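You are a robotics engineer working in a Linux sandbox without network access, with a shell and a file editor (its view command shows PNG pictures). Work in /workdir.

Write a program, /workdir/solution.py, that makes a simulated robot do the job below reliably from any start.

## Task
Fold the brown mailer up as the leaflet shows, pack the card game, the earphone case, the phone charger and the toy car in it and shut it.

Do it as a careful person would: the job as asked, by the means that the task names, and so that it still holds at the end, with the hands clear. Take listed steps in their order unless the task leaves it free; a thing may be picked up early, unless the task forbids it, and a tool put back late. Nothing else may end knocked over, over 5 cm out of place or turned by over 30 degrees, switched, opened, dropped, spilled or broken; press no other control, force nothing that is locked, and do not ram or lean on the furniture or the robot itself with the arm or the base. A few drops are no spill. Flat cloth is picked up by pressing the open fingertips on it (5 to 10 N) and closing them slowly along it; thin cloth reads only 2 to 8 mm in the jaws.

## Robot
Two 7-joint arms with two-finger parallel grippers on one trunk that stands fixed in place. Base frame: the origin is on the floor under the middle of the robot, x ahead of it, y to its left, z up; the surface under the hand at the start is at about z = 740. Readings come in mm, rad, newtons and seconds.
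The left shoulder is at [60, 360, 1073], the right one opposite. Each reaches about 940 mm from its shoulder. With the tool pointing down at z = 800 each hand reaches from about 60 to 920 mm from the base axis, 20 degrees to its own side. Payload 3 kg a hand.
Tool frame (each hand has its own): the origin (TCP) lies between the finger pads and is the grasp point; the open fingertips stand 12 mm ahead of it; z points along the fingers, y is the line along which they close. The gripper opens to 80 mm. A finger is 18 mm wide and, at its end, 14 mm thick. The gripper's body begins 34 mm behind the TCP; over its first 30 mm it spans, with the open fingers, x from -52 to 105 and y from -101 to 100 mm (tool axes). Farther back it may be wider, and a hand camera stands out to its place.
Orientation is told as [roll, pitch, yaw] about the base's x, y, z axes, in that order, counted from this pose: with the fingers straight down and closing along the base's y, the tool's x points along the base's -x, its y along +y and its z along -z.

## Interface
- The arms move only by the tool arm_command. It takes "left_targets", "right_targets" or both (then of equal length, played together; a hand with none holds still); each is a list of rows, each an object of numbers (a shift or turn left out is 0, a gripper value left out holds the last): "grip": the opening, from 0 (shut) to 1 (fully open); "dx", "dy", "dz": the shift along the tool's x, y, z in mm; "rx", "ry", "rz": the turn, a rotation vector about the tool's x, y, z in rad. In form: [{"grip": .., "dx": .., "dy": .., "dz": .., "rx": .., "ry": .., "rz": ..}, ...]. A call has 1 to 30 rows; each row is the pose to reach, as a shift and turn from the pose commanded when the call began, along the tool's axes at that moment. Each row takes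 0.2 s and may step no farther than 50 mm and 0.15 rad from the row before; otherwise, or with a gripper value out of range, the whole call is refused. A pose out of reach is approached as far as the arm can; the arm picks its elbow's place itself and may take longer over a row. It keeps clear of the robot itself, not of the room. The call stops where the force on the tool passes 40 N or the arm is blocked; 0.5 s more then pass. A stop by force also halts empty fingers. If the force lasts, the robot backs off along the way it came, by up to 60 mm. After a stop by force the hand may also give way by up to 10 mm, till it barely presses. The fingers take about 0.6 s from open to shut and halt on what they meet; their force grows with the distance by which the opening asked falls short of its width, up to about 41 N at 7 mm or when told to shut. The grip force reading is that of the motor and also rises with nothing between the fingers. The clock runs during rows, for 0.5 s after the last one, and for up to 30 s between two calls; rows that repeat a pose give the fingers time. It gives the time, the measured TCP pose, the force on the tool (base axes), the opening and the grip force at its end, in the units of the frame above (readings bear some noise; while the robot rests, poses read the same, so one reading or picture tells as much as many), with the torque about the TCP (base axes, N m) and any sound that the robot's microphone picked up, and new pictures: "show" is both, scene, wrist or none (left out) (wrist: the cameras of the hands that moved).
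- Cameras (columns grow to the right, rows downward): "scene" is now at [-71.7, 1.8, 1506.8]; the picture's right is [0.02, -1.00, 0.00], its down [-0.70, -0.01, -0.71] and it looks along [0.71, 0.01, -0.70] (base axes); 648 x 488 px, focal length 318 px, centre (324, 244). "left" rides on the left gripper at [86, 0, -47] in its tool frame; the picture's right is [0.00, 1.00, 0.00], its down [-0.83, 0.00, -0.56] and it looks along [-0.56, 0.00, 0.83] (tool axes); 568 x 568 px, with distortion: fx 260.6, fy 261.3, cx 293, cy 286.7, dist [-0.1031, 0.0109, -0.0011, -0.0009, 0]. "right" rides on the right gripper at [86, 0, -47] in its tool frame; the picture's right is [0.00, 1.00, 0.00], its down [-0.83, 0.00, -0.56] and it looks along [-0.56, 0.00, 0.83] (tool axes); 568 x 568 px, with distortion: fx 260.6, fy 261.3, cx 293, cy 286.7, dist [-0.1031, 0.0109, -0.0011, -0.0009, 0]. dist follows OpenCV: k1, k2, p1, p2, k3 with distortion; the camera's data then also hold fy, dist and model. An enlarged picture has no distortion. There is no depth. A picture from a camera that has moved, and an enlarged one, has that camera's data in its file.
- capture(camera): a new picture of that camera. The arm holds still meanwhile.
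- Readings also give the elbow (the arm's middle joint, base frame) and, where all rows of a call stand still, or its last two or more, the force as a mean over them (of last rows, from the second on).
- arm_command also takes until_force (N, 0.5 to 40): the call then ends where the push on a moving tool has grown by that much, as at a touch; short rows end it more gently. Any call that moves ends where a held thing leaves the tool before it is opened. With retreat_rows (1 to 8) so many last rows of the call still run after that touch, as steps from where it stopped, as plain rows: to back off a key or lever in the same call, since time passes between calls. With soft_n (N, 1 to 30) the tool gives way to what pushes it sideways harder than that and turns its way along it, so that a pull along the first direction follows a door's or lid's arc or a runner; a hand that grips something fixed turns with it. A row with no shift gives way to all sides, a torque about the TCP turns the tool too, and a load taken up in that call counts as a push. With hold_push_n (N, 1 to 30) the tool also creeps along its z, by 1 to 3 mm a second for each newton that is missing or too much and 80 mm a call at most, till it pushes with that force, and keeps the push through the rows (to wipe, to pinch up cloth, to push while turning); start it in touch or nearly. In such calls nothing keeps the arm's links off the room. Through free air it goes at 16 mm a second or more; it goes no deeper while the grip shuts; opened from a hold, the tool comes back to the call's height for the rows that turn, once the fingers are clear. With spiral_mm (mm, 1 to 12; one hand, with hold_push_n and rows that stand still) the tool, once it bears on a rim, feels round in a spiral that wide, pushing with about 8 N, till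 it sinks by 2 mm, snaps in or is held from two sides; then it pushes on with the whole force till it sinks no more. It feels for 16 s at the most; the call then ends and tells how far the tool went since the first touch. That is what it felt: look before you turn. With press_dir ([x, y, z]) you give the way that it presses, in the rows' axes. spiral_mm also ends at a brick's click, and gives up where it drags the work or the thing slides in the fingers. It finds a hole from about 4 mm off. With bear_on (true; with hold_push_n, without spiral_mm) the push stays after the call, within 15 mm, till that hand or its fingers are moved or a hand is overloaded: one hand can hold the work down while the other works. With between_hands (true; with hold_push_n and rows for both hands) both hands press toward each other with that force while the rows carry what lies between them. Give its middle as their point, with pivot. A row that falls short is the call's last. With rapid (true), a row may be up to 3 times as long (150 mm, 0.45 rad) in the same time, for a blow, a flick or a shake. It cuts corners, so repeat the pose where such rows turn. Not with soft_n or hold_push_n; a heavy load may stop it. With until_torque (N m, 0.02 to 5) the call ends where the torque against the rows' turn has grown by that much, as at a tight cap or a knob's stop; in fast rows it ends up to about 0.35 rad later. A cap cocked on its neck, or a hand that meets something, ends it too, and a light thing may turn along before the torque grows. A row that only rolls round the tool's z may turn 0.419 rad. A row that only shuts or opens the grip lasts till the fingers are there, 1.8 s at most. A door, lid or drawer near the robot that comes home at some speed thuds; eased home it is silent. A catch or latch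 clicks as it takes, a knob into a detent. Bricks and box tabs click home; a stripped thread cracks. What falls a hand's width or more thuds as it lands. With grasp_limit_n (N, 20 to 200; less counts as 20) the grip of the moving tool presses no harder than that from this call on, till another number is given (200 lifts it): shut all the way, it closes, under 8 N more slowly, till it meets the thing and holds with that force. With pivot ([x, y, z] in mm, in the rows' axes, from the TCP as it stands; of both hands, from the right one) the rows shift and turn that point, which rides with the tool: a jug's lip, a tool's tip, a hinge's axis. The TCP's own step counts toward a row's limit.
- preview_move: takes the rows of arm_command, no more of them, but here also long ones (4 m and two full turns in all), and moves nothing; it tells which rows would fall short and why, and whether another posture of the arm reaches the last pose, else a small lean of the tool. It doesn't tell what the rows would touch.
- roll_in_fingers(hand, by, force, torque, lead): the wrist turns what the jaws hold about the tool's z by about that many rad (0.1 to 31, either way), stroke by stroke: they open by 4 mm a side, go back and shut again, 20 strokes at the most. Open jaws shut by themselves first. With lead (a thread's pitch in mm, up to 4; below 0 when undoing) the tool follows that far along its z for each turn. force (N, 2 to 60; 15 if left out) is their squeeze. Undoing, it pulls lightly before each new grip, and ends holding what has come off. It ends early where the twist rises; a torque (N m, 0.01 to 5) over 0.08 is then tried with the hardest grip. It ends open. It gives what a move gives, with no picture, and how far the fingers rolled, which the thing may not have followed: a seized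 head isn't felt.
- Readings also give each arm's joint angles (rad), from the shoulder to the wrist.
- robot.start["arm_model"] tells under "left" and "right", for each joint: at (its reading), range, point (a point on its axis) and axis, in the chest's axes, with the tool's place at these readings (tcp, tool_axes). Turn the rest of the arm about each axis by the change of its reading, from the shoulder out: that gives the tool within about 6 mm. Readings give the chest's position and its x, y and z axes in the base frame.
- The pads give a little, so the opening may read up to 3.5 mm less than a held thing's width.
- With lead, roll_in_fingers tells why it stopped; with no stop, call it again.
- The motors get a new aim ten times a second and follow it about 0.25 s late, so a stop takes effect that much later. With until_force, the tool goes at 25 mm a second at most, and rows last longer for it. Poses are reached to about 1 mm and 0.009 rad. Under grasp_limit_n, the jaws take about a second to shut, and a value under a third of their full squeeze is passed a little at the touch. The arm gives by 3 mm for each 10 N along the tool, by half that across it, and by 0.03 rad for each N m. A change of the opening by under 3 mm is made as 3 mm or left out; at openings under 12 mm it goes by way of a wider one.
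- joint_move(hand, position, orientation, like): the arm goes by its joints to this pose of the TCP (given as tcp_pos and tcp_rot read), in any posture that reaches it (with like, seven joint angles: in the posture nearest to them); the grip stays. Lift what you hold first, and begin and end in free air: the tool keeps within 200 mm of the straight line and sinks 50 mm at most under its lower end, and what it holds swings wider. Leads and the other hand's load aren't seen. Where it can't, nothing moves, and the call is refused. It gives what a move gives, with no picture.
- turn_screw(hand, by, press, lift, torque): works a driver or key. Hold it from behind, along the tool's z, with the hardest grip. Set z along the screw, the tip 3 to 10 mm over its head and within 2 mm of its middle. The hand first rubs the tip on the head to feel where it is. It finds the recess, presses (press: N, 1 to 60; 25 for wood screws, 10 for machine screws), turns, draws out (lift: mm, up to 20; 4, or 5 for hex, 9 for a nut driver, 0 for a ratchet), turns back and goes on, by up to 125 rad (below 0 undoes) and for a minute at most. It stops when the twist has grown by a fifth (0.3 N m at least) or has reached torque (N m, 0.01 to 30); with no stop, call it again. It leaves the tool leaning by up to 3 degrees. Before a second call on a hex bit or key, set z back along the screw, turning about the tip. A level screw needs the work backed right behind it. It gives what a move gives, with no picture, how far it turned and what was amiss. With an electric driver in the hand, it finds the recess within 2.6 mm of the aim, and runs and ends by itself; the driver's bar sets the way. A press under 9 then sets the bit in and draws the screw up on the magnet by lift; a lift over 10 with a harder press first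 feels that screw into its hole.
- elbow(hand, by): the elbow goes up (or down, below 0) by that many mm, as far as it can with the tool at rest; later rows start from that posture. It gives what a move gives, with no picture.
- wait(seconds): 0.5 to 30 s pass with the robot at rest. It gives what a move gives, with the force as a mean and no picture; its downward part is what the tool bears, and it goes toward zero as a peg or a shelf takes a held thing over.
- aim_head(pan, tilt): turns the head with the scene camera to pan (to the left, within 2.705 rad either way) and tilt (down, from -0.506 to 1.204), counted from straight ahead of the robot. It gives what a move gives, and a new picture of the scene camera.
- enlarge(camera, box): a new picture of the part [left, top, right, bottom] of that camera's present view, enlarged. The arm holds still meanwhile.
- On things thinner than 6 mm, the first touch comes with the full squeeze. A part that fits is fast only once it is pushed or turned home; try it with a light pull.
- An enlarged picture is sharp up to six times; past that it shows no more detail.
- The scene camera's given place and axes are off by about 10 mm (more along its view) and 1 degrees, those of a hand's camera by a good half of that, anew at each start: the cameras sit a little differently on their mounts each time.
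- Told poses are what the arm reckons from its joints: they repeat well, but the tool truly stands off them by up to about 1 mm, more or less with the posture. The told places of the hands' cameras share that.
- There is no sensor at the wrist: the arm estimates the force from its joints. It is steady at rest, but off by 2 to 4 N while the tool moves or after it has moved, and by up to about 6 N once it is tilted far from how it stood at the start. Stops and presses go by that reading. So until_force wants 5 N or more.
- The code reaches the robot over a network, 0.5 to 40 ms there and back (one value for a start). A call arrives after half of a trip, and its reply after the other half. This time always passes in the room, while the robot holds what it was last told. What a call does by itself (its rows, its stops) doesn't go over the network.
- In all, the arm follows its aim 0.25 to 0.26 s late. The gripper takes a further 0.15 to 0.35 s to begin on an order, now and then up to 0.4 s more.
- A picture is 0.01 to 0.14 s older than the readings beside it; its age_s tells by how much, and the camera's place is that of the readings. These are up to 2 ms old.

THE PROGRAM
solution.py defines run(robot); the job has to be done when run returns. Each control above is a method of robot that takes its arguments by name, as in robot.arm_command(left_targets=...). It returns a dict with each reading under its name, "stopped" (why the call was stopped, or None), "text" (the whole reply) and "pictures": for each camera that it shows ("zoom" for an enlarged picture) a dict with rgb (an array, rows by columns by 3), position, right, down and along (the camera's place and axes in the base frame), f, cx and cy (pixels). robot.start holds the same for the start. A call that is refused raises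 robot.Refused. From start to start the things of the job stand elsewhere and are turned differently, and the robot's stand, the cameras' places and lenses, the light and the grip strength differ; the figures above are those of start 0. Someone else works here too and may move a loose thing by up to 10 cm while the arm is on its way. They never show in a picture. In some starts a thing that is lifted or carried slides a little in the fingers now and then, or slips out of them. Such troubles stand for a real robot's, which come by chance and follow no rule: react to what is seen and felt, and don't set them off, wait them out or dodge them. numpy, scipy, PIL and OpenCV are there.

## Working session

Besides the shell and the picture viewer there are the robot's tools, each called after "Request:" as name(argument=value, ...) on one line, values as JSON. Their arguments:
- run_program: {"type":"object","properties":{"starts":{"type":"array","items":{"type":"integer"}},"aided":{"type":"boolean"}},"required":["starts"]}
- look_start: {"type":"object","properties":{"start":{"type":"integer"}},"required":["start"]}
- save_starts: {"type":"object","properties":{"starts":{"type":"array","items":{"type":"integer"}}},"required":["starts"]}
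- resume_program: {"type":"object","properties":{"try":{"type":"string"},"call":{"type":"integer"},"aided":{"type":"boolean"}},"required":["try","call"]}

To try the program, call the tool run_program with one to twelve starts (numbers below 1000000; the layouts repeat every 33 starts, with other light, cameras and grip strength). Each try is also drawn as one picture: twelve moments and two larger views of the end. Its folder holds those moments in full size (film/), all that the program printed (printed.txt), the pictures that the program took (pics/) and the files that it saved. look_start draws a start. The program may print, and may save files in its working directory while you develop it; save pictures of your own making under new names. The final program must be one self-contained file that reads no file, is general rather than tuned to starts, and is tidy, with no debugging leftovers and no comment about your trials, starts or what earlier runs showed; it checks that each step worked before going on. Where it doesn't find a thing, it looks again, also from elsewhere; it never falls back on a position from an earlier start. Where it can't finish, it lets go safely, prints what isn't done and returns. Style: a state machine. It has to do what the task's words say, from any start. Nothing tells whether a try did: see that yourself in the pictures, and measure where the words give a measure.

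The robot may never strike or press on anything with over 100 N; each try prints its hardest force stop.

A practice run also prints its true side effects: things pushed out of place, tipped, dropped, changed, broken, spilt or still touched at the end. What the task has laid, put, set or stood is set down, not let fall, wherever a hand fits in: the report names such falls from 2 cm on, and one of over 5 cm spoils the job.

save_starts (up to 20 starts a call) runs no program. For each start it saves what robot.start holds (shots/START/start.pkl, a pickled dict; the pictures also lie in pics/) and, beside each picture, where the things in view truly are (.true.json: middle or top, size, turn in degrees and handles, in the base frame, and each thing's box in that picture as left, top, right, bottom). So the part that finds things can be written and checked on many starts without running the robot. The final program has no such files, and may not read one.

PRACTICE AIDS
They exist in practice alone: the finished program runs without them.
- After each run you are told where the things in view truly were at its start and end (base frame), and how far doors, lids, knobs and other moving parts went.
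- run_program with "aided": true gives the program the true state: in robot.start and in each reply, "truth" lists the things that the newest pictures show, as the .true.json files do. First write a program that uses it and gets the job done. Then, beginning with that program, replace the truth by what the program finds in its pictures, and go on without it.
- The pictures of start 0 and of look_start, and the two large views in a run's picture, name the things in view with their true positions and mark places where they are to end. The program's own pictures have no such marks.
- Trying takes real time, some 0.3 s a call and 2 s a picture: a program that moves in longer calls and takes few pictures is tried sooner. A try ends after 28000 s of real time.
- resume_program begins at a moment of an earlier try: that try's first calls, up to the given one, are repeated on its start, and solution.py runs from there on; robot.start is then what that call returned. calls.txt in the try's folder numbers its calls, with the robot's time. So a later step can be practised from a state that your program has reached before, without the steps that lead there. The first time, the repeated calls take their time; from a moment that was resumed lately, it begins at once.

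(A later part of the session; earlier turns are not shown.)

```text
truly, parts that move: brown mailer front wall turns from 90 (shut) to 0 (open) degrees: 0 at the start, 0 to 138.4 on the way, 89.3 at the end; brown mailer left front ear turns from 90 (shut) to 0 (open) degrees: -0 at the start, -7.5 to 172 on the way, 89.5 at the end; brown mailer left outer wall turns from 90 (shut) to 0 (open) degrees: -0 at the start, -1.9 to 90 on the way, 89.5 at the end; brown mailer left wall top turns from 90 (shut) to 0 (open) degrees: 0 at the start, 0 to 91.3 on the way, 87.9 at the end; brown mailer back wall turns from 90 (shut) to 0 (open) degrees: -0 at the start, -0 to 151 on the way, 91 at the end; brown mailer right front ear turns from 90 (shut) to 0 (open) degrees: -0 at the start, -7.5 to 172 on the way, 89.5 at the end; brown mailer left inner wall turns from 90 (shut) to 0 (open) degrees: 0 at the start, 0 to 109.9 on the way, 91.4 at the end; brown mailer left back ear turns from 90 (shut) to 0 (open) degrees: 0 at the start, -39.5 to 172 on the way, 89.5 at the end
Trouble with packing the four things: the card game is not to be seen in the box
Trouble with packing the four things: the earphone case is not between the fingers
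The mailer is folded, packed and shut.

start 18: the program ran to its end; ended at 496 s after 276 calls; force stops 0; side effects: none; picture: runs/043_start18/film.png
truly, at the start (base frame, mm): brown mailer middle [639.0, 239.0, 741.0], turned -70.0 degrees; card game middle [708.0, -209.0, 753.0], turned -150.0 degrees; brown mailer inside top [643.0, 241.0, 743.0], turned -70.0 degrees; earphone case middle [772.0, -162.0, 755.0], turned -59.0 degrees; phone charger middle [720.0, -81.0, 755.0], turned -65.0 degrees; toy car middle [649.0, -125.0, 754.0], turned -49.0 degrees; brown mailer front wall middle [559.0, 210.0, 741.0], turned to 0.0 degrees (shut 90.0, open 0.0); brown mailer left front ear middle [521.0, 318.0, 741.0], turned to -0.0 degrees (shut 90.0, open 0.0); brown mailer left outer wall middle [597.0, 354.0, 741.0], turned to -0.0 degrees (shut 90.0, open 0.0); brown mailer left wall top middle [586.0, 385.0, 741.0], turned to 0.0 degrees (shut 90.0, open 0.0); brown mailer left inner wall middle [575.0, 414.0, 741.0], turned to 0.0 degrees (shut 90.0, open 0.0); brown mailer right front ear middle [600.0, 102.0, 741.0], turned to -0.0 degrees (shut 90.0, open 0.0); brown mailer back wall middle [720.0, 269.0, 741.0], turned to -0.0 degrees (shut 90.0, open 0.0); brown mailer left back ear middle [679.0, 376.0, 741.0], turned to 0.0 degrees (shut 90.0, open 0.0); brown mailer right outer wall middle [682.0, 124.0, 741.0], turned to -0.0 degrees (shut 90.0, open 0.0); brown mailer right wall top middle [693.0, 94.0, 741.0], turned to 0.0 degrees (shut 90.0, open 0.0)
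truly, at the end (base frame, mm): brown mailer middle [565.0, 93.0, 741.0], turned -91.0 degrees; brown mailer right wall top middle [564.0, 2.0, 800.0], turned to 80.8 degrees (shut 90.0, open 0.0); brown mailer left wall top middle [566.0, 183.0, 800.0], turned to 87.8 degrees (shut 90.0, open 0.0); brown mailer right lid wing middle [564.0, 15.0, 776.0], turned to 101.7 degrees (shut 90.0, open 0.0); brown mailer right outer wall middle [564.0, -1.0, 771.0], turned to 89.6 degrees (shut 90.0, open 0.0); brown mailer right inner wall middle [564.0, 6.0, 772.0], turned to 98.4 degrees (shut 90.0, open 0.0); brown mailer left lid wing middle [566.0, 170.0, 776.0], turned to 103.2 degrees (shut 90.0, open 0.0); brown mailer left outer wall middle [566.0, 186.0, 771.0], turned to 89.5 degrees (shut 90.0, open 0.0); brown mailer right front ear middle [532.0, 3.0, 769.0], turned to 89.5 degrees (shut 90.0, open 0.0); brown mailer left inner wall middle [566.0, 179.0, 771.0], turned to 91.5 degrees (shut 90.0, open 0.0); brown mailer lid middle [565.0, 93.0, 797.0], turned to 91.4 degrees (shut 90.0, open 0.0); brown mailer back wall middle [621.0, 92.0, 771.0], turned to 91.0 degrees (shut 90.0, open 0.0); brown mailer front wall middle [508.0, 93.0, 770.0], turned to 89.3 degrees (shut 90.0, open 0.0); brown mailer tuck flap middle [511.0, 93.0, 769.0], turned to 88.1 degrees (shut 90.0, open 0.0); lost property tray middle [711.0, -143.0, 748.0], turned -145.0 degrees
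truly, parts that move: brown mailer front wall turns from 90 (shut) to 0 (open) degrees: 0 at the start, 0 to 140.9 on the way, 89.3 at the end; brown mailer left front ear turns from 90 (shut) to 0 (open) degrees: -0 at the start, -12.7 to 172 on the way, 89.5 at the end; brown mailer left outer wall turns from 90 (shut) to 0 (open) degrees: -0 at the start, -1.6 to 90 on the way, 89.5 at the end; brown mailer left wall top turns from 90 (shut) to 0 (open) degrees: 0 at the start, 0 to 90.7 on the way, 87.8 at the end; brown mailer left inner wall turns from 90 (shut) to 0 (open) degrees: 0 at the start, 0 to 111.3 on the way, 91.5 at the end; brown mailer right front ear turns from 90 (shut) to 0 (open) degrees: -0 at the start, -12.7 to 172 on the way, 89.5 at the end; brown mailer back wall turns from 90 (shut) to 0 (open) degrees: -0 at the start, -0 to 152.2 on the way, 91 at the end; brown mailer left back ear turns from 90 (shut) to 0 (open) degrees: 0 at the start, -44.1 to 169.2 on the way, 89.5 at the end
Trouble with packing the four things: a finger came down on the earphone case or its neighbour
The mailer is folded, packed and shut.

start 19: the program ran to its end; ended at 455 s after 250 calls; force stops 0; side effects: none; picture: runs/043_start19/film.png
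truly, at the start (base frame, mm): brown mailer middle [589.0, 134.0, 741.0], turned 39.0 degrees; card game middle [652.0, -182.0, 753.0], turned -15.0 degrees; brown mailer inside top [586.0, 137.0, 743.0], turned 39.0 degrees; earphone case middle [572.0, -171.0, 755.0], turned 76.0 degrees; phone charger middle [553.0, -265.0, 755.0], turned 70.0 degrees; toy car middle [635.0, -283.0, 754.0], turned 86.0 degrees; brown mailer front wall middle [642.0, 67.0, 741.0], turned to 0.0 degrees (shut 90.0, open 0.0); lost property tray middle [604.0, -227.0, 748.0], turned -10.0 degrees; brown mailer right outer wall middle [684.0, 210.0, 741.0], turned to -0.0 degrees (shut 90.0, open 0.0); brown mailer back wall middle [535.0, 200.0, 741.0], turned to -0.0 degrees (shut 90.0, open 0.0); brown mailer right front ear middle [731.0, 140.0, 741.0], turned to -0.0 degrees (shut 90.0, open 0.0); brown mailer right wall top middle [710.0, 230.0, 741.0], turned to 0.0 degrees (shut 90.0, open 0.0); brown mailer right back ear middle [626.0, 271.0, 741.0], turned to 0.0 degrees (shut 90.0, open 0.0); brown mailer left outer wall middle [493.0, 57.0, 741.0], turned to -0.0 degrees (shut 90.0, open 0.0); brown mailer left front ear middle [552.0, -4.0, 741.0], turned to -0.0 degrees (shut 90.0, open 0.0); brown mailer right inner wall middle [734.0, 250.0, 741.0], turned to 0.0 degrees (shut 90.0, open 0.0)
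truly, at the end (base frame, mm): brown mailer middle [568.0, 106.0, 741.0], turned -90.0 degrees; brown mailer left wall top middle [568.0, 196.0, 800.0], turned to 81.1 degrees (shut 90.0, open 0.0); brown mailer right wall top middle [568.0, 15.0, 800.0], turned to 80.5 degrees (shut 90.0, open 0.0); brown mailer left lid wing middle [568.0, 183.0, 776.0], turned to 103.2 degrees (shut 90.0, open 0.0); brown mailer left outer wall middle [568.0, 199.0, 771.0], turned to 89.6 degrees (shut 90.0, open 0.0); brown mailer left inner wall middle [568.0, 192.0, 772.0], turned to 98.1 degrees (shut 90.0, open 0.0); brown mailer right lid wing middle [569.0, 28.0, 776.0], turned to 101.4 degrees (shut 90.0, open 0.0); brown mailer right outer wall middle [569.0, 12.0, 771.0], turned to 89.6 degrees (shut 90.0, open 0.0); brown mailer right inner wall middle [568.0, 19.0, 772.0], turned to 98.7 degrees (shut 90.0, open 0.0); brown mailer right front ear middle [537.0, 15.0, 769.0], turned to 89.5 degrees (shut 90.0, open 0.0); brown mailer lid middle [568.0, 106.0, 797.0], turned to 91.3 degrees (shut 90.0, open 0.0); brown mailer back wall middle [624.0, 106.0, 771.0], turned to 91.1 degrees (shut 90.0, open 0.0); brown mailer front wall middle [511.0, 105.0, 770.0], turned to 89.3 degrees (shut 90.0, open 0.0); brown mailer tuck flap middle [514.0, 105.0, 769.0], turned to 88.2 degrees (shut 90.0, open 0.0); lost property tray middle [604.0, -227.0, 748.0], turned -10.0 degrees
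truly, parts that move: brown mailer front wall turns from 90 (shut) to 0 (open) degrees: 0 at the start, 0 to 141.1 on the way, 89.3 at the end; brown mailer right outer wall turns from 90 (shut) to 0 (open) degrees: -0 at the start, -0 to 90.2 on the way, 89.6 at the end; brown mailer back wall turns from 90 (shut) to 0 (open) degrees: -0 at the start, -0 to 153.1 on the way, 91.1 at the end; brown mailer right front ear turns from 90 (shut) to 0 (open) degrees: -0 at the start, -13.1 to 172 on the way, 89.5 at the end; brown mailer right wall top turns from 90 (shut) to 0 (open) degrees: 0 at the start, 0 to 84.3 on the way, 80.5 at the end; brown mailer right back ear turns from 90 (shut) to 0 (open) degrees: 0 at the start, -47.9 to 172 on the way, 89.5 at the end; brown mailer left outer wall turns from 90 (shut) to 0 (open) degrees: -0 at the start, -1.6 to 90 on the way, 89.6 at the end; brown mailer left front ear turns from 90 (shut) to 0 (open) degrees: -0 at the start, -13.1 to 172 on the way, 89.5 at the end
The mailer is folded, packed and shut.

start 34: the program ran to its end; ended at 462 s after 255 calls; force stops 0; side effects: none; picture: runs/043_start34/film.png
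truly, at the start (base frame, mm): brown mailer middle [601.0, 210.0, 741.0], turned -100.0 degrees; card game middle [588.0, -143.0, 753.0], turned 113.0 degrees; brown mailer inside top [605.0, 210.0, 743.0], turned -100.0 degrees; earphone case middle [628.0, -212.0, 755.0], turned -156.0 degrees; phone charger middle [714.0, -170.0, 755.0], turned -162.0 degrees; toy car middle [678.0, -95.0, 754.0], turned -146.0 degrees; brown mailer left front ear middle [538.0, 338.0, 741.0], turned to -0.0 degrees (shut 90.0, open 0.0); brown mailer front wall middle [517.0, 225.0, 741.0], turned to 0.0 degrees (shut 90.0, open 0.0); brown mailer left outer wall middle [622.0, 331.0, 741.0], turned to -0.0 degrees (shut 90.0, open 0.0); brown mailer left wall top middle [628.0, 363.0, 741.0], turned to 0.0 degrees (shut 90.0, open 0.0); brown mailer left inner wall middle [634.0, 394.0, 741.0], turned to 0.0 degrees (shut 90.0, open 0.0); lost property tray middle [653.0, -153.0, 748.0], turned 118.0 degrees; brown mailer left back ear middle [704.0, 308.0, 741.0], turned to 0.0 degrees (shut 90.0, open 0.0); brown mailer back wall middle [685.0, 195.0, 741.0], turned to -0.0 degrees (shut 90.0, open 0.0); brown mailer right front ear middle [498.0, 112.0, 741.0], turned to -0.0 degrees (shut 90.0, open 0.0); brown mailer right outer wall middle [579.0, 90.0, 741.0], turned to -0.0 degrees (shut 90.0, open 0.0)
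truly, at the end (base frame, mm): brown mailer middle [567.0, 174.0, 741.0], turned -88.0 degrees; brown mailer left wall top middle [564.0, 265.0, 800.0], turned to 85.6 degrees (shut 90.0, open 0.0); brown mailer right wall top middle [569.0, 84.0, 800.0], turned to 81.4 degrees (shut 90.0, open 0.0); brown mailer left lid wing middle [565.0, 252.0, 776.0], turned to 103.2 degrees (shut 90.0, open 0.0); brown mailer left outer wall middle [564.0, 268.0, 771.0], turned to 89.5 degrees (shut 90.0, open 0.0); brown mailer right lid wing middle [570.0, 97.0, 776.0], turned to 101.6 degrees (shut 90.0, open 0.0); brown mailer left inner wall middle [564.0, 261.0, 772.0], turned to 93.7 degrees (shut 90.0, open 0.0); brown mailer right outer wall middle [570.0, 81.0, 771.0], turned to 89.6 degrees (shut 90.0, open 0.0); brown mailer right inner wall middle [569.0, 88.0, 772.0], turned to 97.8 degrees (shut 90.0, open 0.0); brown mailer right front ear middle [538.0, 83.0, 769.0], turned to 89.5 degrees (shut 90.0, open 0.0); brown mailer lid middle [567.0, 174.0, 797.0], turned to 91.4 degrees (shut 90.0, open 0.0); brown mailer back wall middle [623.0, 176.0, 771.0], turned to 91.1 degrees (shut 90.0, open 0.0); brown mailer front wall middle [510.0, 173.0, 770.0], turned to 89.3 degrees (shut 90.0, open 0.0); brown mailer tuck flap middle [513.0, 173.0, 769.0], turned to 88.2 degrees (shut 90.0, open 0.0); lost property tray middle [653.0, -153.0, 748.0], turned 118.0 degrees
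truly, parts that move: brown mailer left front ear turns from 90 (shut) to 0 (open) degrees: -0 at the start, -14.6 to 172 on the way, 89.5 at the end; brown mailer front wall turns from 90 (shut) to 0 (open) degrees: 0 at the start, 0 to 141.8 on the way, 89.3 at the end; brown mailer left outer wall turns from 90 (shut) to 0 (open) degrees: -0 at the start, -0.9 to 90.4 on the way, 89.5 at the end; brown mailer left wall top turns from 90 (shut) to 0 (open) degrees: 0 at the start, 0 to 86.6 on the way, 85.6 at the end; brown mailer left inner wall turns from 90 (shut) to 0 (open) degrees: 0 at the start, 0 to 109.5 on the way, 93.7 at the end; brown mailer left back ear turns from 90 (shut) to 0 (open) degrees: 0 at the start, -48.4 to 170.5 on the way, 89.5 at the end; brown mailer back wall turns from 90 (shut) to 0 (open) degrees: -0 at the start, -0 to 153.3 on the way, 91.1 at the end; brown mailer right front ear turns from 90 (shut) to 0 (open) degrees: -0 at the start, -14.6 to 172 on the way, 89.5 at the end
The mailer is folded, packed and shut.

start 35: the program ran to its end; ended at 482 s after 270 calls; force stops 1, the hardest at 40 N; side effects: none; picture: runs/043_start35/film.png
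truly, at the start (base frame, mm): brown mailer middle [654.0, 127.0, 741.0], turned -40.0 degrees; card game middle [646.0, -159.0, 753.0], turned 40.0 degrees; brown mailer inside top [657.0, 130.0, 743.0], turned -40.0 degrees; earphone case middle [591.0, -217.0, 755.0], turned 131.0 degrees; phone charger middle [657.0, -288.0, 755.0], turned 125.0 degrees; toy car middle [718.0, -231.0, 754.0], turned 141.0 degrees; brown mailer left wall top middle [536.0, 227.0, 741.0], turned to 0.0 degrees (shut 90.0, open 0.0); brown mailer left front ear middle [512.0, 137.0, 741.0], turned to -0.0 degrees (shut 90.0, open 0.0); brown mailer left outer wall middle [560.0, 206.0, 741.0], turned to -0.0 degrees (shut 90.0, open 0.0); brown mailer left inner wall middle [511.0, 247.0, 741.0], turned to 0.0 degrees (shut 90.0, open 0.0); brown mailer left back ear middle [620.0, 265.0, 741.0], turned to 0.0 degrees (shut 90.0, open 0.0); brown mailer front wall middle [599.0, 62.0, 741.0], turned to 0.0 degrees (shut 90.0, open 0.0); brown mailer back wall middle [709.0, 193.0, 741.0], turned to -0.0 degrees (shut 90.0, open 0.0); brown mailer left lid wing middle [685.0, 324.0, 741.0], turned to 0.0 degrees (shut 90.0, open 0.0); lost property tray middle [655.0, -224.0, 748.0], turned 45.0 degrees; brown mailer lid middle [763.0, 257.0, 741.0], turned to -0.0 degrees (shut 90.0, open 0.0)
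truly, at the end (base frame, mm): brown mailer middle [563.0, 102.0, 741.0], turned -89.0 degrees; brown mailer right wall top middle [565.0, 12.0, 800.0], turned to 84.7 degrees (shut 90.0, open 0.0); brown mailer left wall top middle [561.0, 192.0, 800.0], turned to 83.1 degrees (shut 90.0, open 0.0); brown mailer right lid wing middle [565.0, 24.0, 776.0], turned to 101.5 degrees (shut 90.0, open 0.0); brown mailer left lid wing middle [562.0, 179.0, 776.0], turned to 103.2 degrees (shut 90.0, open 0.0); brown mailer right outer wall middle [565.0, 9.0, 771.0], turned to 89.5 degrees (shut 90.0, open 0.0); brown mailer left outer wall middle [561.0, 196.0, 771.0], turned to 89.6 degrees (shut 90.0, open 0.0); brown mailer right inner wall middle [565.0, 16.0, 772.0], turned to 94.6 degrees (shut 90.0, open 0.0); brown mailer left inner wall middle [561.0, 188.0, 772.0], turned to 96.1 degrees (shut 90.0, open 0.0); brown mailer right front ear middle [533.0, 11.0, 769.0], turned to 89.5 degrees (shut 90.0, open 0.0); brown mailer lid middle [564.0, 102.0, 797.0], turned to 91.4 degrees (shut 90.0, open 0.0); brown mailer back wall middle [619.0, 103.0, 771.0], turned to 91.0 degrees (shut 90.0, open 0.0); brown mailer front wall middle [506.0, 101.0, 770.0], turned to 89.3 degrees (shut 90.0, open 0.0); brown mailer tuck flap middle [509.0, 101.0, 769.0], turned to 88.2 degrees (shut 90.0, open 0.0); lost property tray middle [655.0, -224.0, 748.0], turned 45.0 degrees
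truly, parts that move: brown mailer left wall top turns from 90 (shut) to 0 (open) degrees: 0 at the start, 0 to 86 on the way, 83.1 at the end; brown mailer left front ear turns from 90 (shut) to 0 (open) degrees: -0 at the start, -13.4 to 172 on the way, 89.5 at the end; brown mailer left outer wall turns from 90 (shut) to 0 (open) degrees: -0 at the start, -1.9 to 90 on the way, 89.6 at the end; brown mailer left inner wall turns from 90 (shut) to 0 (open) degrees: 0 at the start, 0 to 110.5 on the way, 96.1 at the end; brown mailer left back ear turns from 90 (shut) to 0 (open) degrees: 0 at the start, -45.3 to 172 on the way, 89.5 at the end; brown mailer front wall turns from 90 (shut) to 0 (open) degrees: 0 at the start, 0 to 141.2 on the way, 89.3 at the end; brown mailer back wall turns from 90 (shut) to 0 (open) degrees: -0 at the start, -0 to 152.5 on the way, 91 at the end; brown mailer left lid wing turns from 90 (shut) to 0 (open) degrees: 0 at the start, 0 to 172 on the way, 103.2 at the end
Trouble with packing the four things: the toy car is not between the fingers
The mailer is folded, packed and shut.

start 40: the program ran to its end; ended at 656 s after 366 calls; force stops 1, the hardest at 40 N; side effects: none; picture: runs/043_start40/film.png
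truly, at the start (base frame, mm): brown mailer middle [697.0, 344.0, 741.0], turned -26.0 degrees; card game middle [753.0, 79.0, 753.0], turned 71.0 degrees; brown mailer inside top [698.0, 347.0, 743.0], turned -26.0 degrees; earphone case middle [735.0, 1.0, 755.0], turned 162.0 degrees; phone charger middle [827.0, -27.0, 755.0], turned 156.0 degrees; toy car middle [852.0, 53.0, 754.0], turned 172.0 degrees; brown mailer left front ear middle [556.0, 319.0, 741.0], turned to -0.0 degrees (shut 90.0, open 0.0); brown mailer left outer wall middle [587.0, 398.0, 741.0], turned to -0.0 degrees (shut 90.0, open 0.0); brown mailer left wall top middle [558.0, 412.0, 741.0], turned to -0.0 degrees (shut 90.0, open 0.0); brown mailer front wall middle [659.0, 267.0, 741.0], turned to 0.0 degrees (shut 90.0, open 0.0); brown mailer left inner wall middle [529.0, 426.0, 741.0], turned to -0.0 degrees (shut 90.0, open 0.0); brown mailer left back ear middle [631.0, 470.0, 741.0], turned to 0.0 degrees (shut 90.0, open 0.0); brown mailer back wall middle [735.0, 421.0, 741.0], turned to -0.0 degrees (shut 90.0, open 0.0); brown mailer right front ear middle [763.0, 218.0, 741.0], turned to -0.0 degrees (shut 90.0, open 0.0); brown mailer right outer wall middle [807.0, 290.0, 741.0], turned to -0.0 degrees (shut 90.0, open 0.0); brown mailer left lid wing middle [679.0, 542.0, 741.0], turned to 0.0 degrees (shut 90.0, open 0.0)
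truly, at the end (base frame, mm): brown mailer middle [589.0, 118.0, 741.0], turned -89.0 degrees; brown mailer right wall top middle [592.0, 28.0, 800.0], turned to 82.8 degrees (shut 90.0, open 0.0); brown mailer left wall top middle [587.0, 208.0, 800.0], turned to 82.7 degrees (shut 90.0, open 0.0); brown mailer right outer wall middle [592.0, 24.0, 771.0], turned to 89.6 degrees (shut 90.0, open 0.0); brown mailer left outer wall middle [587.0, 211.0, 771.0], turned to 89.6 degrees (shut 90.0, open 0.0); brown mailer right inner wall middle [591.0, 31.0, 772.0], turned to 96.4 degrees (shut 90.0, open 0.0); brown mailer right lid wing middle [592.0, 40.0, 776.0], turned to 101.4 degrees (shut 90.0, open 0.0); brown mailer left inner wall middle [587.0, 204.0, 772.0], turned to 96.5 degrees (shut 90.0, open 0.0); brown mailer left lid wing middle [588.0, 195.0, 776.0], turned to 103.2 degrees (shut 90.0, open 0.0); brown mailer lid middle [590.0, 118.0, 797.0], turned to 91.4 degrees (shut 90.0, open 0.0); brown mailer tuck flap middle [535.0, 116.0, 769.0], turned to 88.1 degrees (shut 90.0, open 0.0); brown mailer front wall middle [532.0, 116.0, 770.0], turned to 89.3 degrees (shut 90.0, open 0.0); brown mailer back wall middle [645.0, 119.0, 771.0], turned to 91.0 degrees (shut 90.0, open 0.0); lost property tray middle [794.0, 25.0, 748.0], turned 75.0 degrees
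truly, parts that move: brown mailer left front ear turns from 90 (shut) to 0 (open) degrees: -0 at the start, -9.6 to 171 on the way, 89.5 at the end; brown mailer left outer wall turns from 90 (shut) to 0 (open) degrees: -0 at the start, -1.8 to 90 on the way, 89.6 at the end; brown mailer left wall top turns from 90 (shut) to 0 (open) degrees: -0 at the start, -0 to 86.7 on the way, 82.7 at the end; brown mailer front wall turns from 90 (shut) to 0 (open) degrees: 0 at the start, 0 to 139.4 on the way, 89.3 at the end; brown mailer left inner wall turns from 90 (shut) to 0 (open) degrees: -0 at the start, -0 to 110.6 on the way, 96.5 at the end; brown mailer left back ear turns from 90 (shut) to 0 (open) degrees: 0 at the start, -32.3 to 172 on the way, 89.5 at the end; brown mailer back wall turns from 90 (shut) to 0 (open) degrees: -0 at the start, -0 to 149.3 on the way, 91 at the end; brown mailer right front ear turns from 90 (shut) to 0 (open) degrees: -0 at the start, -9.6 to 172 on the way, 89.5 at the end
Trouble with pressing the lid home: the lid does not stay shut
Trouble with shutting the lid: a wing does not fold flat
Trouble with shutting the lid: a wing does not fold flat
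Trouble with shutting the lid: a wing does not fold flat
Trouble with shutting the lid: a wing does not fold flat
Trouble with shutting the lid: a wing does not fold flat
Not done: shutting the lid, pressing the lid home

start 41: the program ran to its end; ended at 429 s after 237 calls; force stops 1, the hardest at 40 N; side effects: none; picture: runs/043_start41/film.png
truly, at the start (base frame, mm): brown mailer middle [651.0, 183.0, 741.0], turned 38.0 degrees; card game middle [668.0, -205.0, 753.0], turned -136.0 degrees; brown mailer inside top [648.0, 186.0, 743.0], turned 38.0 degrees; earphone case middle [719.0, -143.0, 755.0], turned -45.0 degrees; phone charger middle [649.0, -77.0, 755.0], turned -51.0 degrees; toy car middle [591.0, -137.0, 754.0], turned -35.0 degrees; brown mailer lid middle [547.0, 318.0, 741.0], turned to -0.0 degrees (shut 90.0, open 0.0); brown mailer back wall middle [598.0, 251.0, 741.0], turned to -0.0 degrees (shut 90.0, open 0.0); brown mailer right lid wing middle [629.0, 381.0, 741.0], turned to 0.0 degrees (shut 90.0, open 0.0); brown mailer right back ear middle [690.0, 320.0, 741.0], turned to 0.0 degrees (shut 90.0, open 0.0); brown mailer tuck flap middle [498.0, 381.0, 741.0], turned to -0.0 degrees (shut 90.0, open 0.0); brown mailer left lid wing middle [465.0, 255.0, 741.0], turned to 0.0 degrees (shut 90.0, open 0.0); brown mailer right outer wall middle [748.0, 258.0, 741.0], turned to -0.0 degrees (shut 90.0, open 0.0); brown mailer left back ear middle [508.0, 180.0, 741.0], turned to 0.0 degrees (shut 90.0, open 0.0); brown mailer right wall top middle [773.0, 278.0, 741.0], turned to 0.0 degrees (shut 90.0, open 0.0); brown mailer right inner wall middle [799.0, 297.0, 741.0], turned to 0.0 degrees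 (shut 90.0, open 0.0)
truly, at the end (base frame, mm): brown mailer middle [564.0, 179.0, 741.0], turned -90.0 degrees; brown mailer right wall top middle [565.0, 89.0, 800.0], turned to 81.4 degrees (shut 90.0, open 0.0); brown mailer left wall top middle [564.0, 269.0, 800.0], turned to 82.8 degrees (shut 90.0, open 0.0); brown mailer right lid wing middle [565.0, 101.0, 776.0], turned to 101.0 degrees (shut 90.0, open 0.0); brown mailer left lid wing middle [565.0, 256.0, 776.0], turned to 103.2 degrees (shut 90.0, open 0.0); brown mailer right outer wall middle [565.0, 85.0, 771.0], turned to 89.6 degrees (shut 90.0, open 0.0); brown mailer left outer wall middle [564.0, 273.0, 771.0], turned to 89.6 degrees (shut 90.0, open 0.0); brown mailer right inner wall middle [565.0, 93.0, 772.0], turned to 97.8 degrees (shut 90.0, open 0.0); brown mailer left inner wall middle [564.0, 265.0, 772.0], turned to 96.5 degrees (shut 90.0, open 0.0); brown mailer right front ear middle [533.0, 89.0, 769.0], turned to 89.5 degrees (shut 90.0, open 0.0); brown mailer lid middle [565.0, 179.0, 797.0], turned to 91.5 degrees (shut 90.0, open 0.0); brown mailer back wall middle [620.0, 179.0, 771.0], turned to 90.9 degrees (shut 90.0, open 0.0); brown mailer front wall middle [508.0, 179.0, 770.0], turned to 89.4 degrees (shut 90.0, open 0.0); brown mailer tuck flap middle [511.0, 179.0, 769.0], turned to 88.0 degrees (shut 90.0, open 0.0); lost property tray middle [655.0, -140.0, 748.0], turned -131.0 degrees
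truly, parts that move: brown mailer lid turns from 90 (shut) to 0 (open) degrees: -0 at the start, -22.5 to 91.5 on the way, 91.5 at the end; brown mailer back wall turns from 90 (shut) to 0 (open) degrees: -0 at the start, -0 to 151.8 on the way, 90.9 at the end; brown mailer right lid wing turns from 90 (shut) to 0 (open) degrees: 0 at the start, -0.1 to 172 on the way, 101 at the end; brown mailer right back ear turns from 90 (shut) to 0 (open) degrees: 0 at the start, -42.4 to 172 on the way, 89.5 at the end; brown mailer tuck flap turns from 90 (shut) to 0 (open) degrees: -0 at the start, -1.2 to 107.9 on the way, 88 at the end; brown mailer left lid wing turns from 90 (shut) to 0 (open) degrees: 0 at the start, -0.1 to 172 on the way, 103.2 at the end; brown mailer right outer wall turns from 90 (shut) to 0 (open) degrees: -0 at the start, -0 to 90.4 on the way, 89.6 at the end; brown mailer left back ear turns from 90 (shut) to 0 (open) degrees: 0 at the start, -42.4 to 171.2 on the way, 89.5 at the end
The mailer is folded, packed and shut.

start 42: the program ran to its end; ended at 452 s after 264 calls; force stops 0; side effects: none; picture: runs/043_start42/film.png
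truly, at the start (base frame, mm): brown mailer middle [640.0, 239.0, 741.0], turned -19.0 degrees; card game middle [703.0, -47.0, 753.0], turned 76.0 degrees; brown mailer inside top [641.0, 243.0, 743.0], turned -19.0 degrees; earphone case middle [691.0, -126.0, 755.0], turned 167.0 degrees; phone charger middle [786.0, -146.0, 755.0], turned 161.0 degrees; toy car middle [803.0, -64.0, 754.0], turned 177.0 degrees; brown mailer front wall middle [612.0, 159.0, 741.0], turned to 0.0 degrees (shut 90.0, open 0.0); brown mailer left outer wall middle [524.0, 279.0, 741.0], turned to -0.0 degrees (shut 90.0, open 0.0); brown mailer left front ear middle [504.0, 197.0, 741.0], turned to -0.0 degrees (shut 90.0, open 0.0); brown mailer back wall middle [668.0, 320.0, 741.0], turned to -0.0 degrees (shut 90.0, open 0.0); brown mailer left wall top middle [493.0, 290.0, 741.0], turned to -0.0 degrees (shut 90.0, open 0.0); brown mailer left back ear middle [559.0, 356.0, 741.0], turned to 0.0 degrees (shut 90.0, open 0.0); brown mailer left inner wall middle [463.0, 300.0, 741.0], turned to -0.0 degrees (shut 90.0, open 0.0); brown mailer right outer wall middle [756.0, 200.0, 741.0], turned to -0.0 degrees (shut 90.0, open 0.0); brown mailer right front ear middle [721.0, 123.0, 741.0], turned to -0.0 degrees (shut 90.0, open 0.0); brown mailer right back ear middle [776.0, 282.0, 741.0], turned to 0.0 degrees (shut 90.0, open 0.0)
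truly, at the end (base frame, mm): brown mailer middle [562.0, 242.0, 741.0], turned -101.0 degrees; card game middle [570.0, 278.0, 751.0], turned 80.0 degrees; brown mailer inside top [566.0, 241.0, 743.0], turned -101.0 degrees; earphone case middle [555.0, 210.0, 753.0], turned 169.0 degrees; phone charger middle [786.0, -146.0, 755.0], turned 161.0 degrees; toy car middle [803.0, -64.0, 754.0], turned 177.0 degrees; brown mailer left lid wing middle [646.0, 331.0, 855.0], turned to 1.1 degrees (shut 90.0, open 0.0); lost property tray middle [747.0, -95.0, 748.0], turned 81.0 degrees; brown mailer left wall top middle [579.0, 331.0, 800.0], turned to 83.4 degrees (shut 90.0, open 0.0); brown mailer left outer wall middle [580.0, 334.0, 771.0], turned to 89.5 degrees (shut 90.0, open 0.0); brown mailer tuck flap middle [640.0, 227.0, 933.0], turned to -0.6 degrees (shut 90.0, open 0.0); brown mailer left inner wall middle [578.0, 327.0, 772.0], turned to 95.9 degrees (shut 90.0, open 0.0); brown mailer right lid wing middle [607.0, 128.0, 855.0], turned to -0.4 degrees (shut 90.0, open 0.0); brown mailer lid middle [627.0, 230.0, 854.0], turned to -10.0 degrees (shut 90.0, open 0.0); brown mailer front wall middle [507.0, 253.0, 770.0], turned to 90.1 degrees (shut 90.0, open 0.0); brown mailer back wall middle [617.0, 231.0, 771.0], turned to 90.1 degrees (shut 90.0, open 0.0)
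truly, parts that move: brown mailer front wall turns from 90 (shut) to 0 (open) degrees: 0 at the start, 0 to 141.4 on the way, 90.1 at the end; brown mailer left outer wall turns from 90 (shut) to 0 (open) degrees: -0 at the start, -2 to 90.1 on the way, 89.5 at the end; brown mailer left front ear turns from 90 (shut) to 0 (open) degrees: -0 at the start, -13.8 to 172 on the way, 89.5 at the end; brown mailer back wall turns from 90 (shut) to 0 (open) degrees: -0 at the start, -0 to 148.8 on the way, 90.1 at the end; brown mailer left wall top turns from 90 (shut) to 0 (open) degrees: -0 at the start, -0 to 84.9 on the way, 83.4 at the end; brown mailer left back ear turns from 90 (shut) to 0 (open) degrees: 0 at the start, -30.6 to 171.7 on the way, 89.5 at the end; brown mailer left inner wall turns from 90 (shut) to 0 (open) degrees: -0 at the start, -0 to 107.4 on the way, 95.9 at the end; brown mailer right outer wall turns from 90 (shut) to 0 (open) degrees: -0 at the start, -0 to 90.4 on the way, 89.6 at the end
Trouble with packing the four things: the earphone case is not to be seen in the box
Trouble with packing the four things: the earphone case is not to be seen
Trouble with packing the four things: the earphone case is not to be seen
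Trouble with packing the four things: the earphone case is not to be seen
Trouble with packing the four things: the earphone case is not to be seen
Not done: packing the four things, folding the lid's wings, shutting the lid, pressing the lid home

start 43: the program ran to its end; ended at 486 s after 255 calls; force stops 1, the hardest at 40 N; side effects: none; picture: runs/043_start43/film.png
truly, at the start (base frame, mm): brown mailer middle [678.0, 263.0, 741.0], turned 11.0 degrees; card game middle [612.0, -33.0, 753.0], turned 150.0 degrees; brown mailer inside top [677.0, 267.0, 743.0], turned 11.0 degrees; earphone case middle [686.0, -65.0, 755.0], turned -119.0 degrees; phone charger middle [729.0, 20.0, 755.0], turned -125.0 degrees; toy car middle [655.0, 59.0, 754.0], turned -109.0 degrees; brown mailer left back ear middle [549.0, 323.0, 741.0], turned to 0.0 degrees (shut 90.0, open 0.0); brown mailer left outer wall middle [557.0, 239.0, 741.0], turned to -0.0 degrees (shut 90.0, open 0.0); brown mailer left wall top middle [526.0, 233.0, 741.0], turned to -0.0 degrees (shut 90.0, open 0.0); brown mailer left inner wall middle [494.0, 227.0, 741.0], turned to -0.0 degrees (shut 90.0, open 0.0); brown mailer left lid wing middle [543.0, 410.0, 741.0], turned to 0.0 degrees (shut 90.0, open 0.0); brown mailer back wall middle [661.0, 347.0, 741.0], turned to -0.0 degrees (shut 90.0, open 0.0); brown mailer left front ear middle [581.0, 158.0, 741.0], turned to -0.0 degrees (shut 90.0, open 0.0); brown mailer lid middle [645.0, 429.0, 741.0], turned to -0.0 degrees (shut 90.0, open 0.0); brown mailer front wall middle [694.0, 179.0, 741.0], turned to 0.0 degrees (shut 90.0, open 0.0); brown mailer tuck flap middle [629.0, 508.0, 741.0], turned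 to -0.0 degrees (shut 90.0, open 0.0)
truly, at the end (base frame, mm): brown mailer middle [552.0, 212.0, 741.0], turned -93.0 degrees; brown mailer left wall top middle [557.0, 302.0, 800.0], turned to 83.5 degrees (shut 90.0, open 0.0); brown mailer right wall top middle [547.0, 122.0, 800.0], turned to 81.5 degrees (shut 90.0, open 0.0); brown mailer left lid wing middle [557.0, 289.0, 776.0], turned to 103.2 degrees (shut 90.0, open 0.0); brown mailer right lid wing middle [548.0, 134.0, 776.0], turned to 101.0 degrees (shut 90.0, open 0.0); brown mailer left outer wall middle [557.0, 305.0, 771.0], turned to 89.6 degrees (shut 90.0, open 0.0); brown mailer right outer wall middle [546.0, 118.0, 771.0], turned to 89.6 degrees (shut 90.0, open 0.0); brown mailer left inner wall middle [557.0, 298.0, 772.0], turned to 95.7 degrees (shut 90.0, open 0.0); brown mailer right inner wall middle [547.0, 125.0, 772.0], turned to 97.7 degrees (shut 90.0, open 0.0); brown mailer right front ear middle [515.0, 123.0, 769.0], turned to 89.5 degrees (shut 90.0, open 0.0); brown mailer lid middle [552.0, 212.0, 797.0], turned to 91.3 degrees (shut 90.0, open 0.0); brown mailer front wall middle [495.0, 215.0, 770.0], turned to 89.3 degrees (shut 90.0, open 0.0); brown mailer tuck flap middle [498.0, 215.0, 769.0], turned to 88.2 degrees (shut 90.0, open 0.0); brown mailer back wall middle [608.0, 208.0, 771.0], turned to 91.1 degrees (shut 90.0, open 0.0); lost property tray middle [671.0, -3.0, 748.0], turned 155.0 degrees
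truly, parts that move: brown mailer left back ear turns from 90 (shut) to 0 (open) degrees: 0 at the start, -51.4 to 172 on the way, 89.5 at the end; brown mailer left outer wall turns from 90 (shut) to 0 (open) degrees: -0 at the start, -1.9 to 89.8 on the way, 89.6 at the end; brown mailer left wall top turns from 90 (shut) to 0 (open) degrees: -0 at the start, -0 to 86.9 on the way, 83.5 at the end; brown mailer left inner wall turns from 90 (shut) to 0 (open) degrees: -0 at the start, -0 to 105.2 on the way, 95.7 at the end; brown mailer left lid wing turns from 90 (shut) to 0 (open) degrees: 0 at the start, 0 to 172 on the way, 103.2 at the end; brown mailer back wall turns from 90 (shut) to 0 (open) degrees: -0 at the start, -0 to 154.2 on the way, 91.1 at the end; brown mailer left front ear turns from 90 (shut) to 0 (open) degrees: -0 at the start, -13.8 to 172 on the way, 89.5 at the end; brown mailer lid turns from 90 (shut) to 0 (open) degrees: -0 at the start, -23.9 to 91.3 on the way, 91.3 at the end
The mailer is folded, packed and shut.

start 49: the program ran to its end; ended at 489 s after 258 calls; force stops 0; side effects: none; picture: runs/043_start49/film.png
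truly, at the start (base frame, mm): brown mailer middle [562.0, 345.0, 741.0], turned -93.0 degrees; card game middle [669.0, 58.0, 753.0], turned 14.0 degrees; brown mailer inside top [566.0, 345.0, 743.0], turned -93.0 degrees; earphone case middle [594.0, 30.0, 755.0], turned 105.0 degrees; phone charger middle [621.0, -62.0, 755.0], turned 99.0 degrees; toy car middle [701.0, -39.0, 754.0], turned 115.0 degrees; brown mailer front wall middle [477.0, 350.0, 741.0], turned to 0.0 degrees (shut 90.0, open 0.0); brown mailer left front ear middle [485.0, 464.0, 741.0], turned to -0.0 degrees (shut 90.0, open 0.0); brown mailer right front ear middle [471.0, 235.0, 741.0], turned to -0.0 degrees (shut 90.0, open 0.0); brown mailer left outer wall middle [569.0, 467.0, 741.0], turned to -0.0 degrees (shut 90.0, open 0.0); brown mailer right outer wall middle [555.0, 223.0, 741.0], turned to -0.0 degrees (shut 90.0, open 0.0); brown mailer left wall top middle [571.0, 499.0, 741.0], turned to 0.0 degrees (shut 90.0, open 0.0); brown mailer back wall middle [648.0, 340.0, 741.0], turned to -0.0 degrees (shut 90.0, open 0.0); brown mailer right wall top middle [553.0, 190.0, 741.0], turned to 0.0 degrees (shut 90.0, open 0.0); brown mailer left inner wall middle [573.0, 531.0, 741.0], turned to 0.0 degrees (shut 90.0, open 0.0); brown mailer left back ear middle [653.0, 455.0, 741.0], turned to 0.0 degrees (shut 90.0, open 0.0)
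truly, at the end (base frame, mm): brown mailer middle [547.0, 225.0, 741.0], turned -95.0 degrees; brown mailer left wall top middle [556.0, 314.0, 800.0], turned to 83.9 degrees (shut 90.0, open 0.0); brown mailer right wall top middle [539.0, 135.0, 800.0], turned to 81.4 degrees (shut 90.0, open 0.0); brown mailer left lid wing middle [555.0, 301.0, 776.0], turned to 103.2 degrees (shut 90.0, open 0.0); brown mailer left outer wall middle [556.0, 318.0, 771.0], turned to 89.5 degrees (shut 90.0, open 0.0); brown mailer left inner wall middle [555.0, 311.0, 772.0], turned to 95.3 degrees (shut 90.0, open 0.0); brown mailer right lid wing middle [540.0, 147.0, 776.0], turned to 101.0 degrees (shut 90.0, open 0.0); brown mailer right outer wall middle [539.0, 131.0, 771.0], turned to 89.6 degrees (shut 90.0, open 0.0); brown mailer right inner wall middle [539.0, 139.0, 772.0], turned to 97.8 degrees (shut 90.0, open 0.0); brown mailer right front ear middle [507.0, 138.0, 769.0], turned to 89.5 degrees (shut 90.0, open 0.0); brown mailer lid middle [548.0, 225.0, 797.0], turned to 91.3 degrees (shut 90.0, open 0.0); brown mailer front wall middle [491.0, 230.0, 770.0], turned to 89.3 degrees (shut 90.0, open 0.0); brown mailer tuck flap middle [494.0, 230.0, 769.0], turned to 88.2 degrees (shut 90.0, open 0.0); brown mailer back wall middle [603.0, 219.0, 771.0], turned to 91.1 degrees (shut 90.0, open 0.0); lost property tray middle [648.0, -4.0, 748.0], turned 19.0 degrees
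truly, parts that move: brown mailer front wall turns from 90 (shut) to 0 (open) degrees: 0 at the start, 0 to 141.3 on the way, 89.3 at the end; brown mailer left front ear turns from 90 (shut) to 0 (open) degrees: -0 at the start, -13.6 to 172 on the way, 89.5 at the end; brown mailer right front ear turns from 90 (shut) to 0 (open) degrees: -0 at the start, -13.6 to 171.6 on the way, 89.5 at the end; brown mailer left outer wall turns from 90 (shut) to 0 (open) degrees: -0 at the start, -1.9 to 90 on the way, 89.5 at the end; brown mailer right outer wall turns from 90 (shut) to 0 (open) degrees: -0 at the start, -0 to 90.4 on the way, 89.6 at the end; brown mailer left wall top turns from 90 (shut) to 0 (open) degrees: 0 at the start, 0 to 89.3 on the way, 83.9 at the end; brown mailer back wall turns from 90 (shut) to 0 (open) degrees: -0 at the start, -0 to 150.9 on the way, 91.1 at the end; brown mailer right wall top turns from 90 (shut) to 0 (open) degrees: 0 at the start, 0 to 85.1 on the way, 81.4 at the end
The mailer is folded, packed and shut.
```

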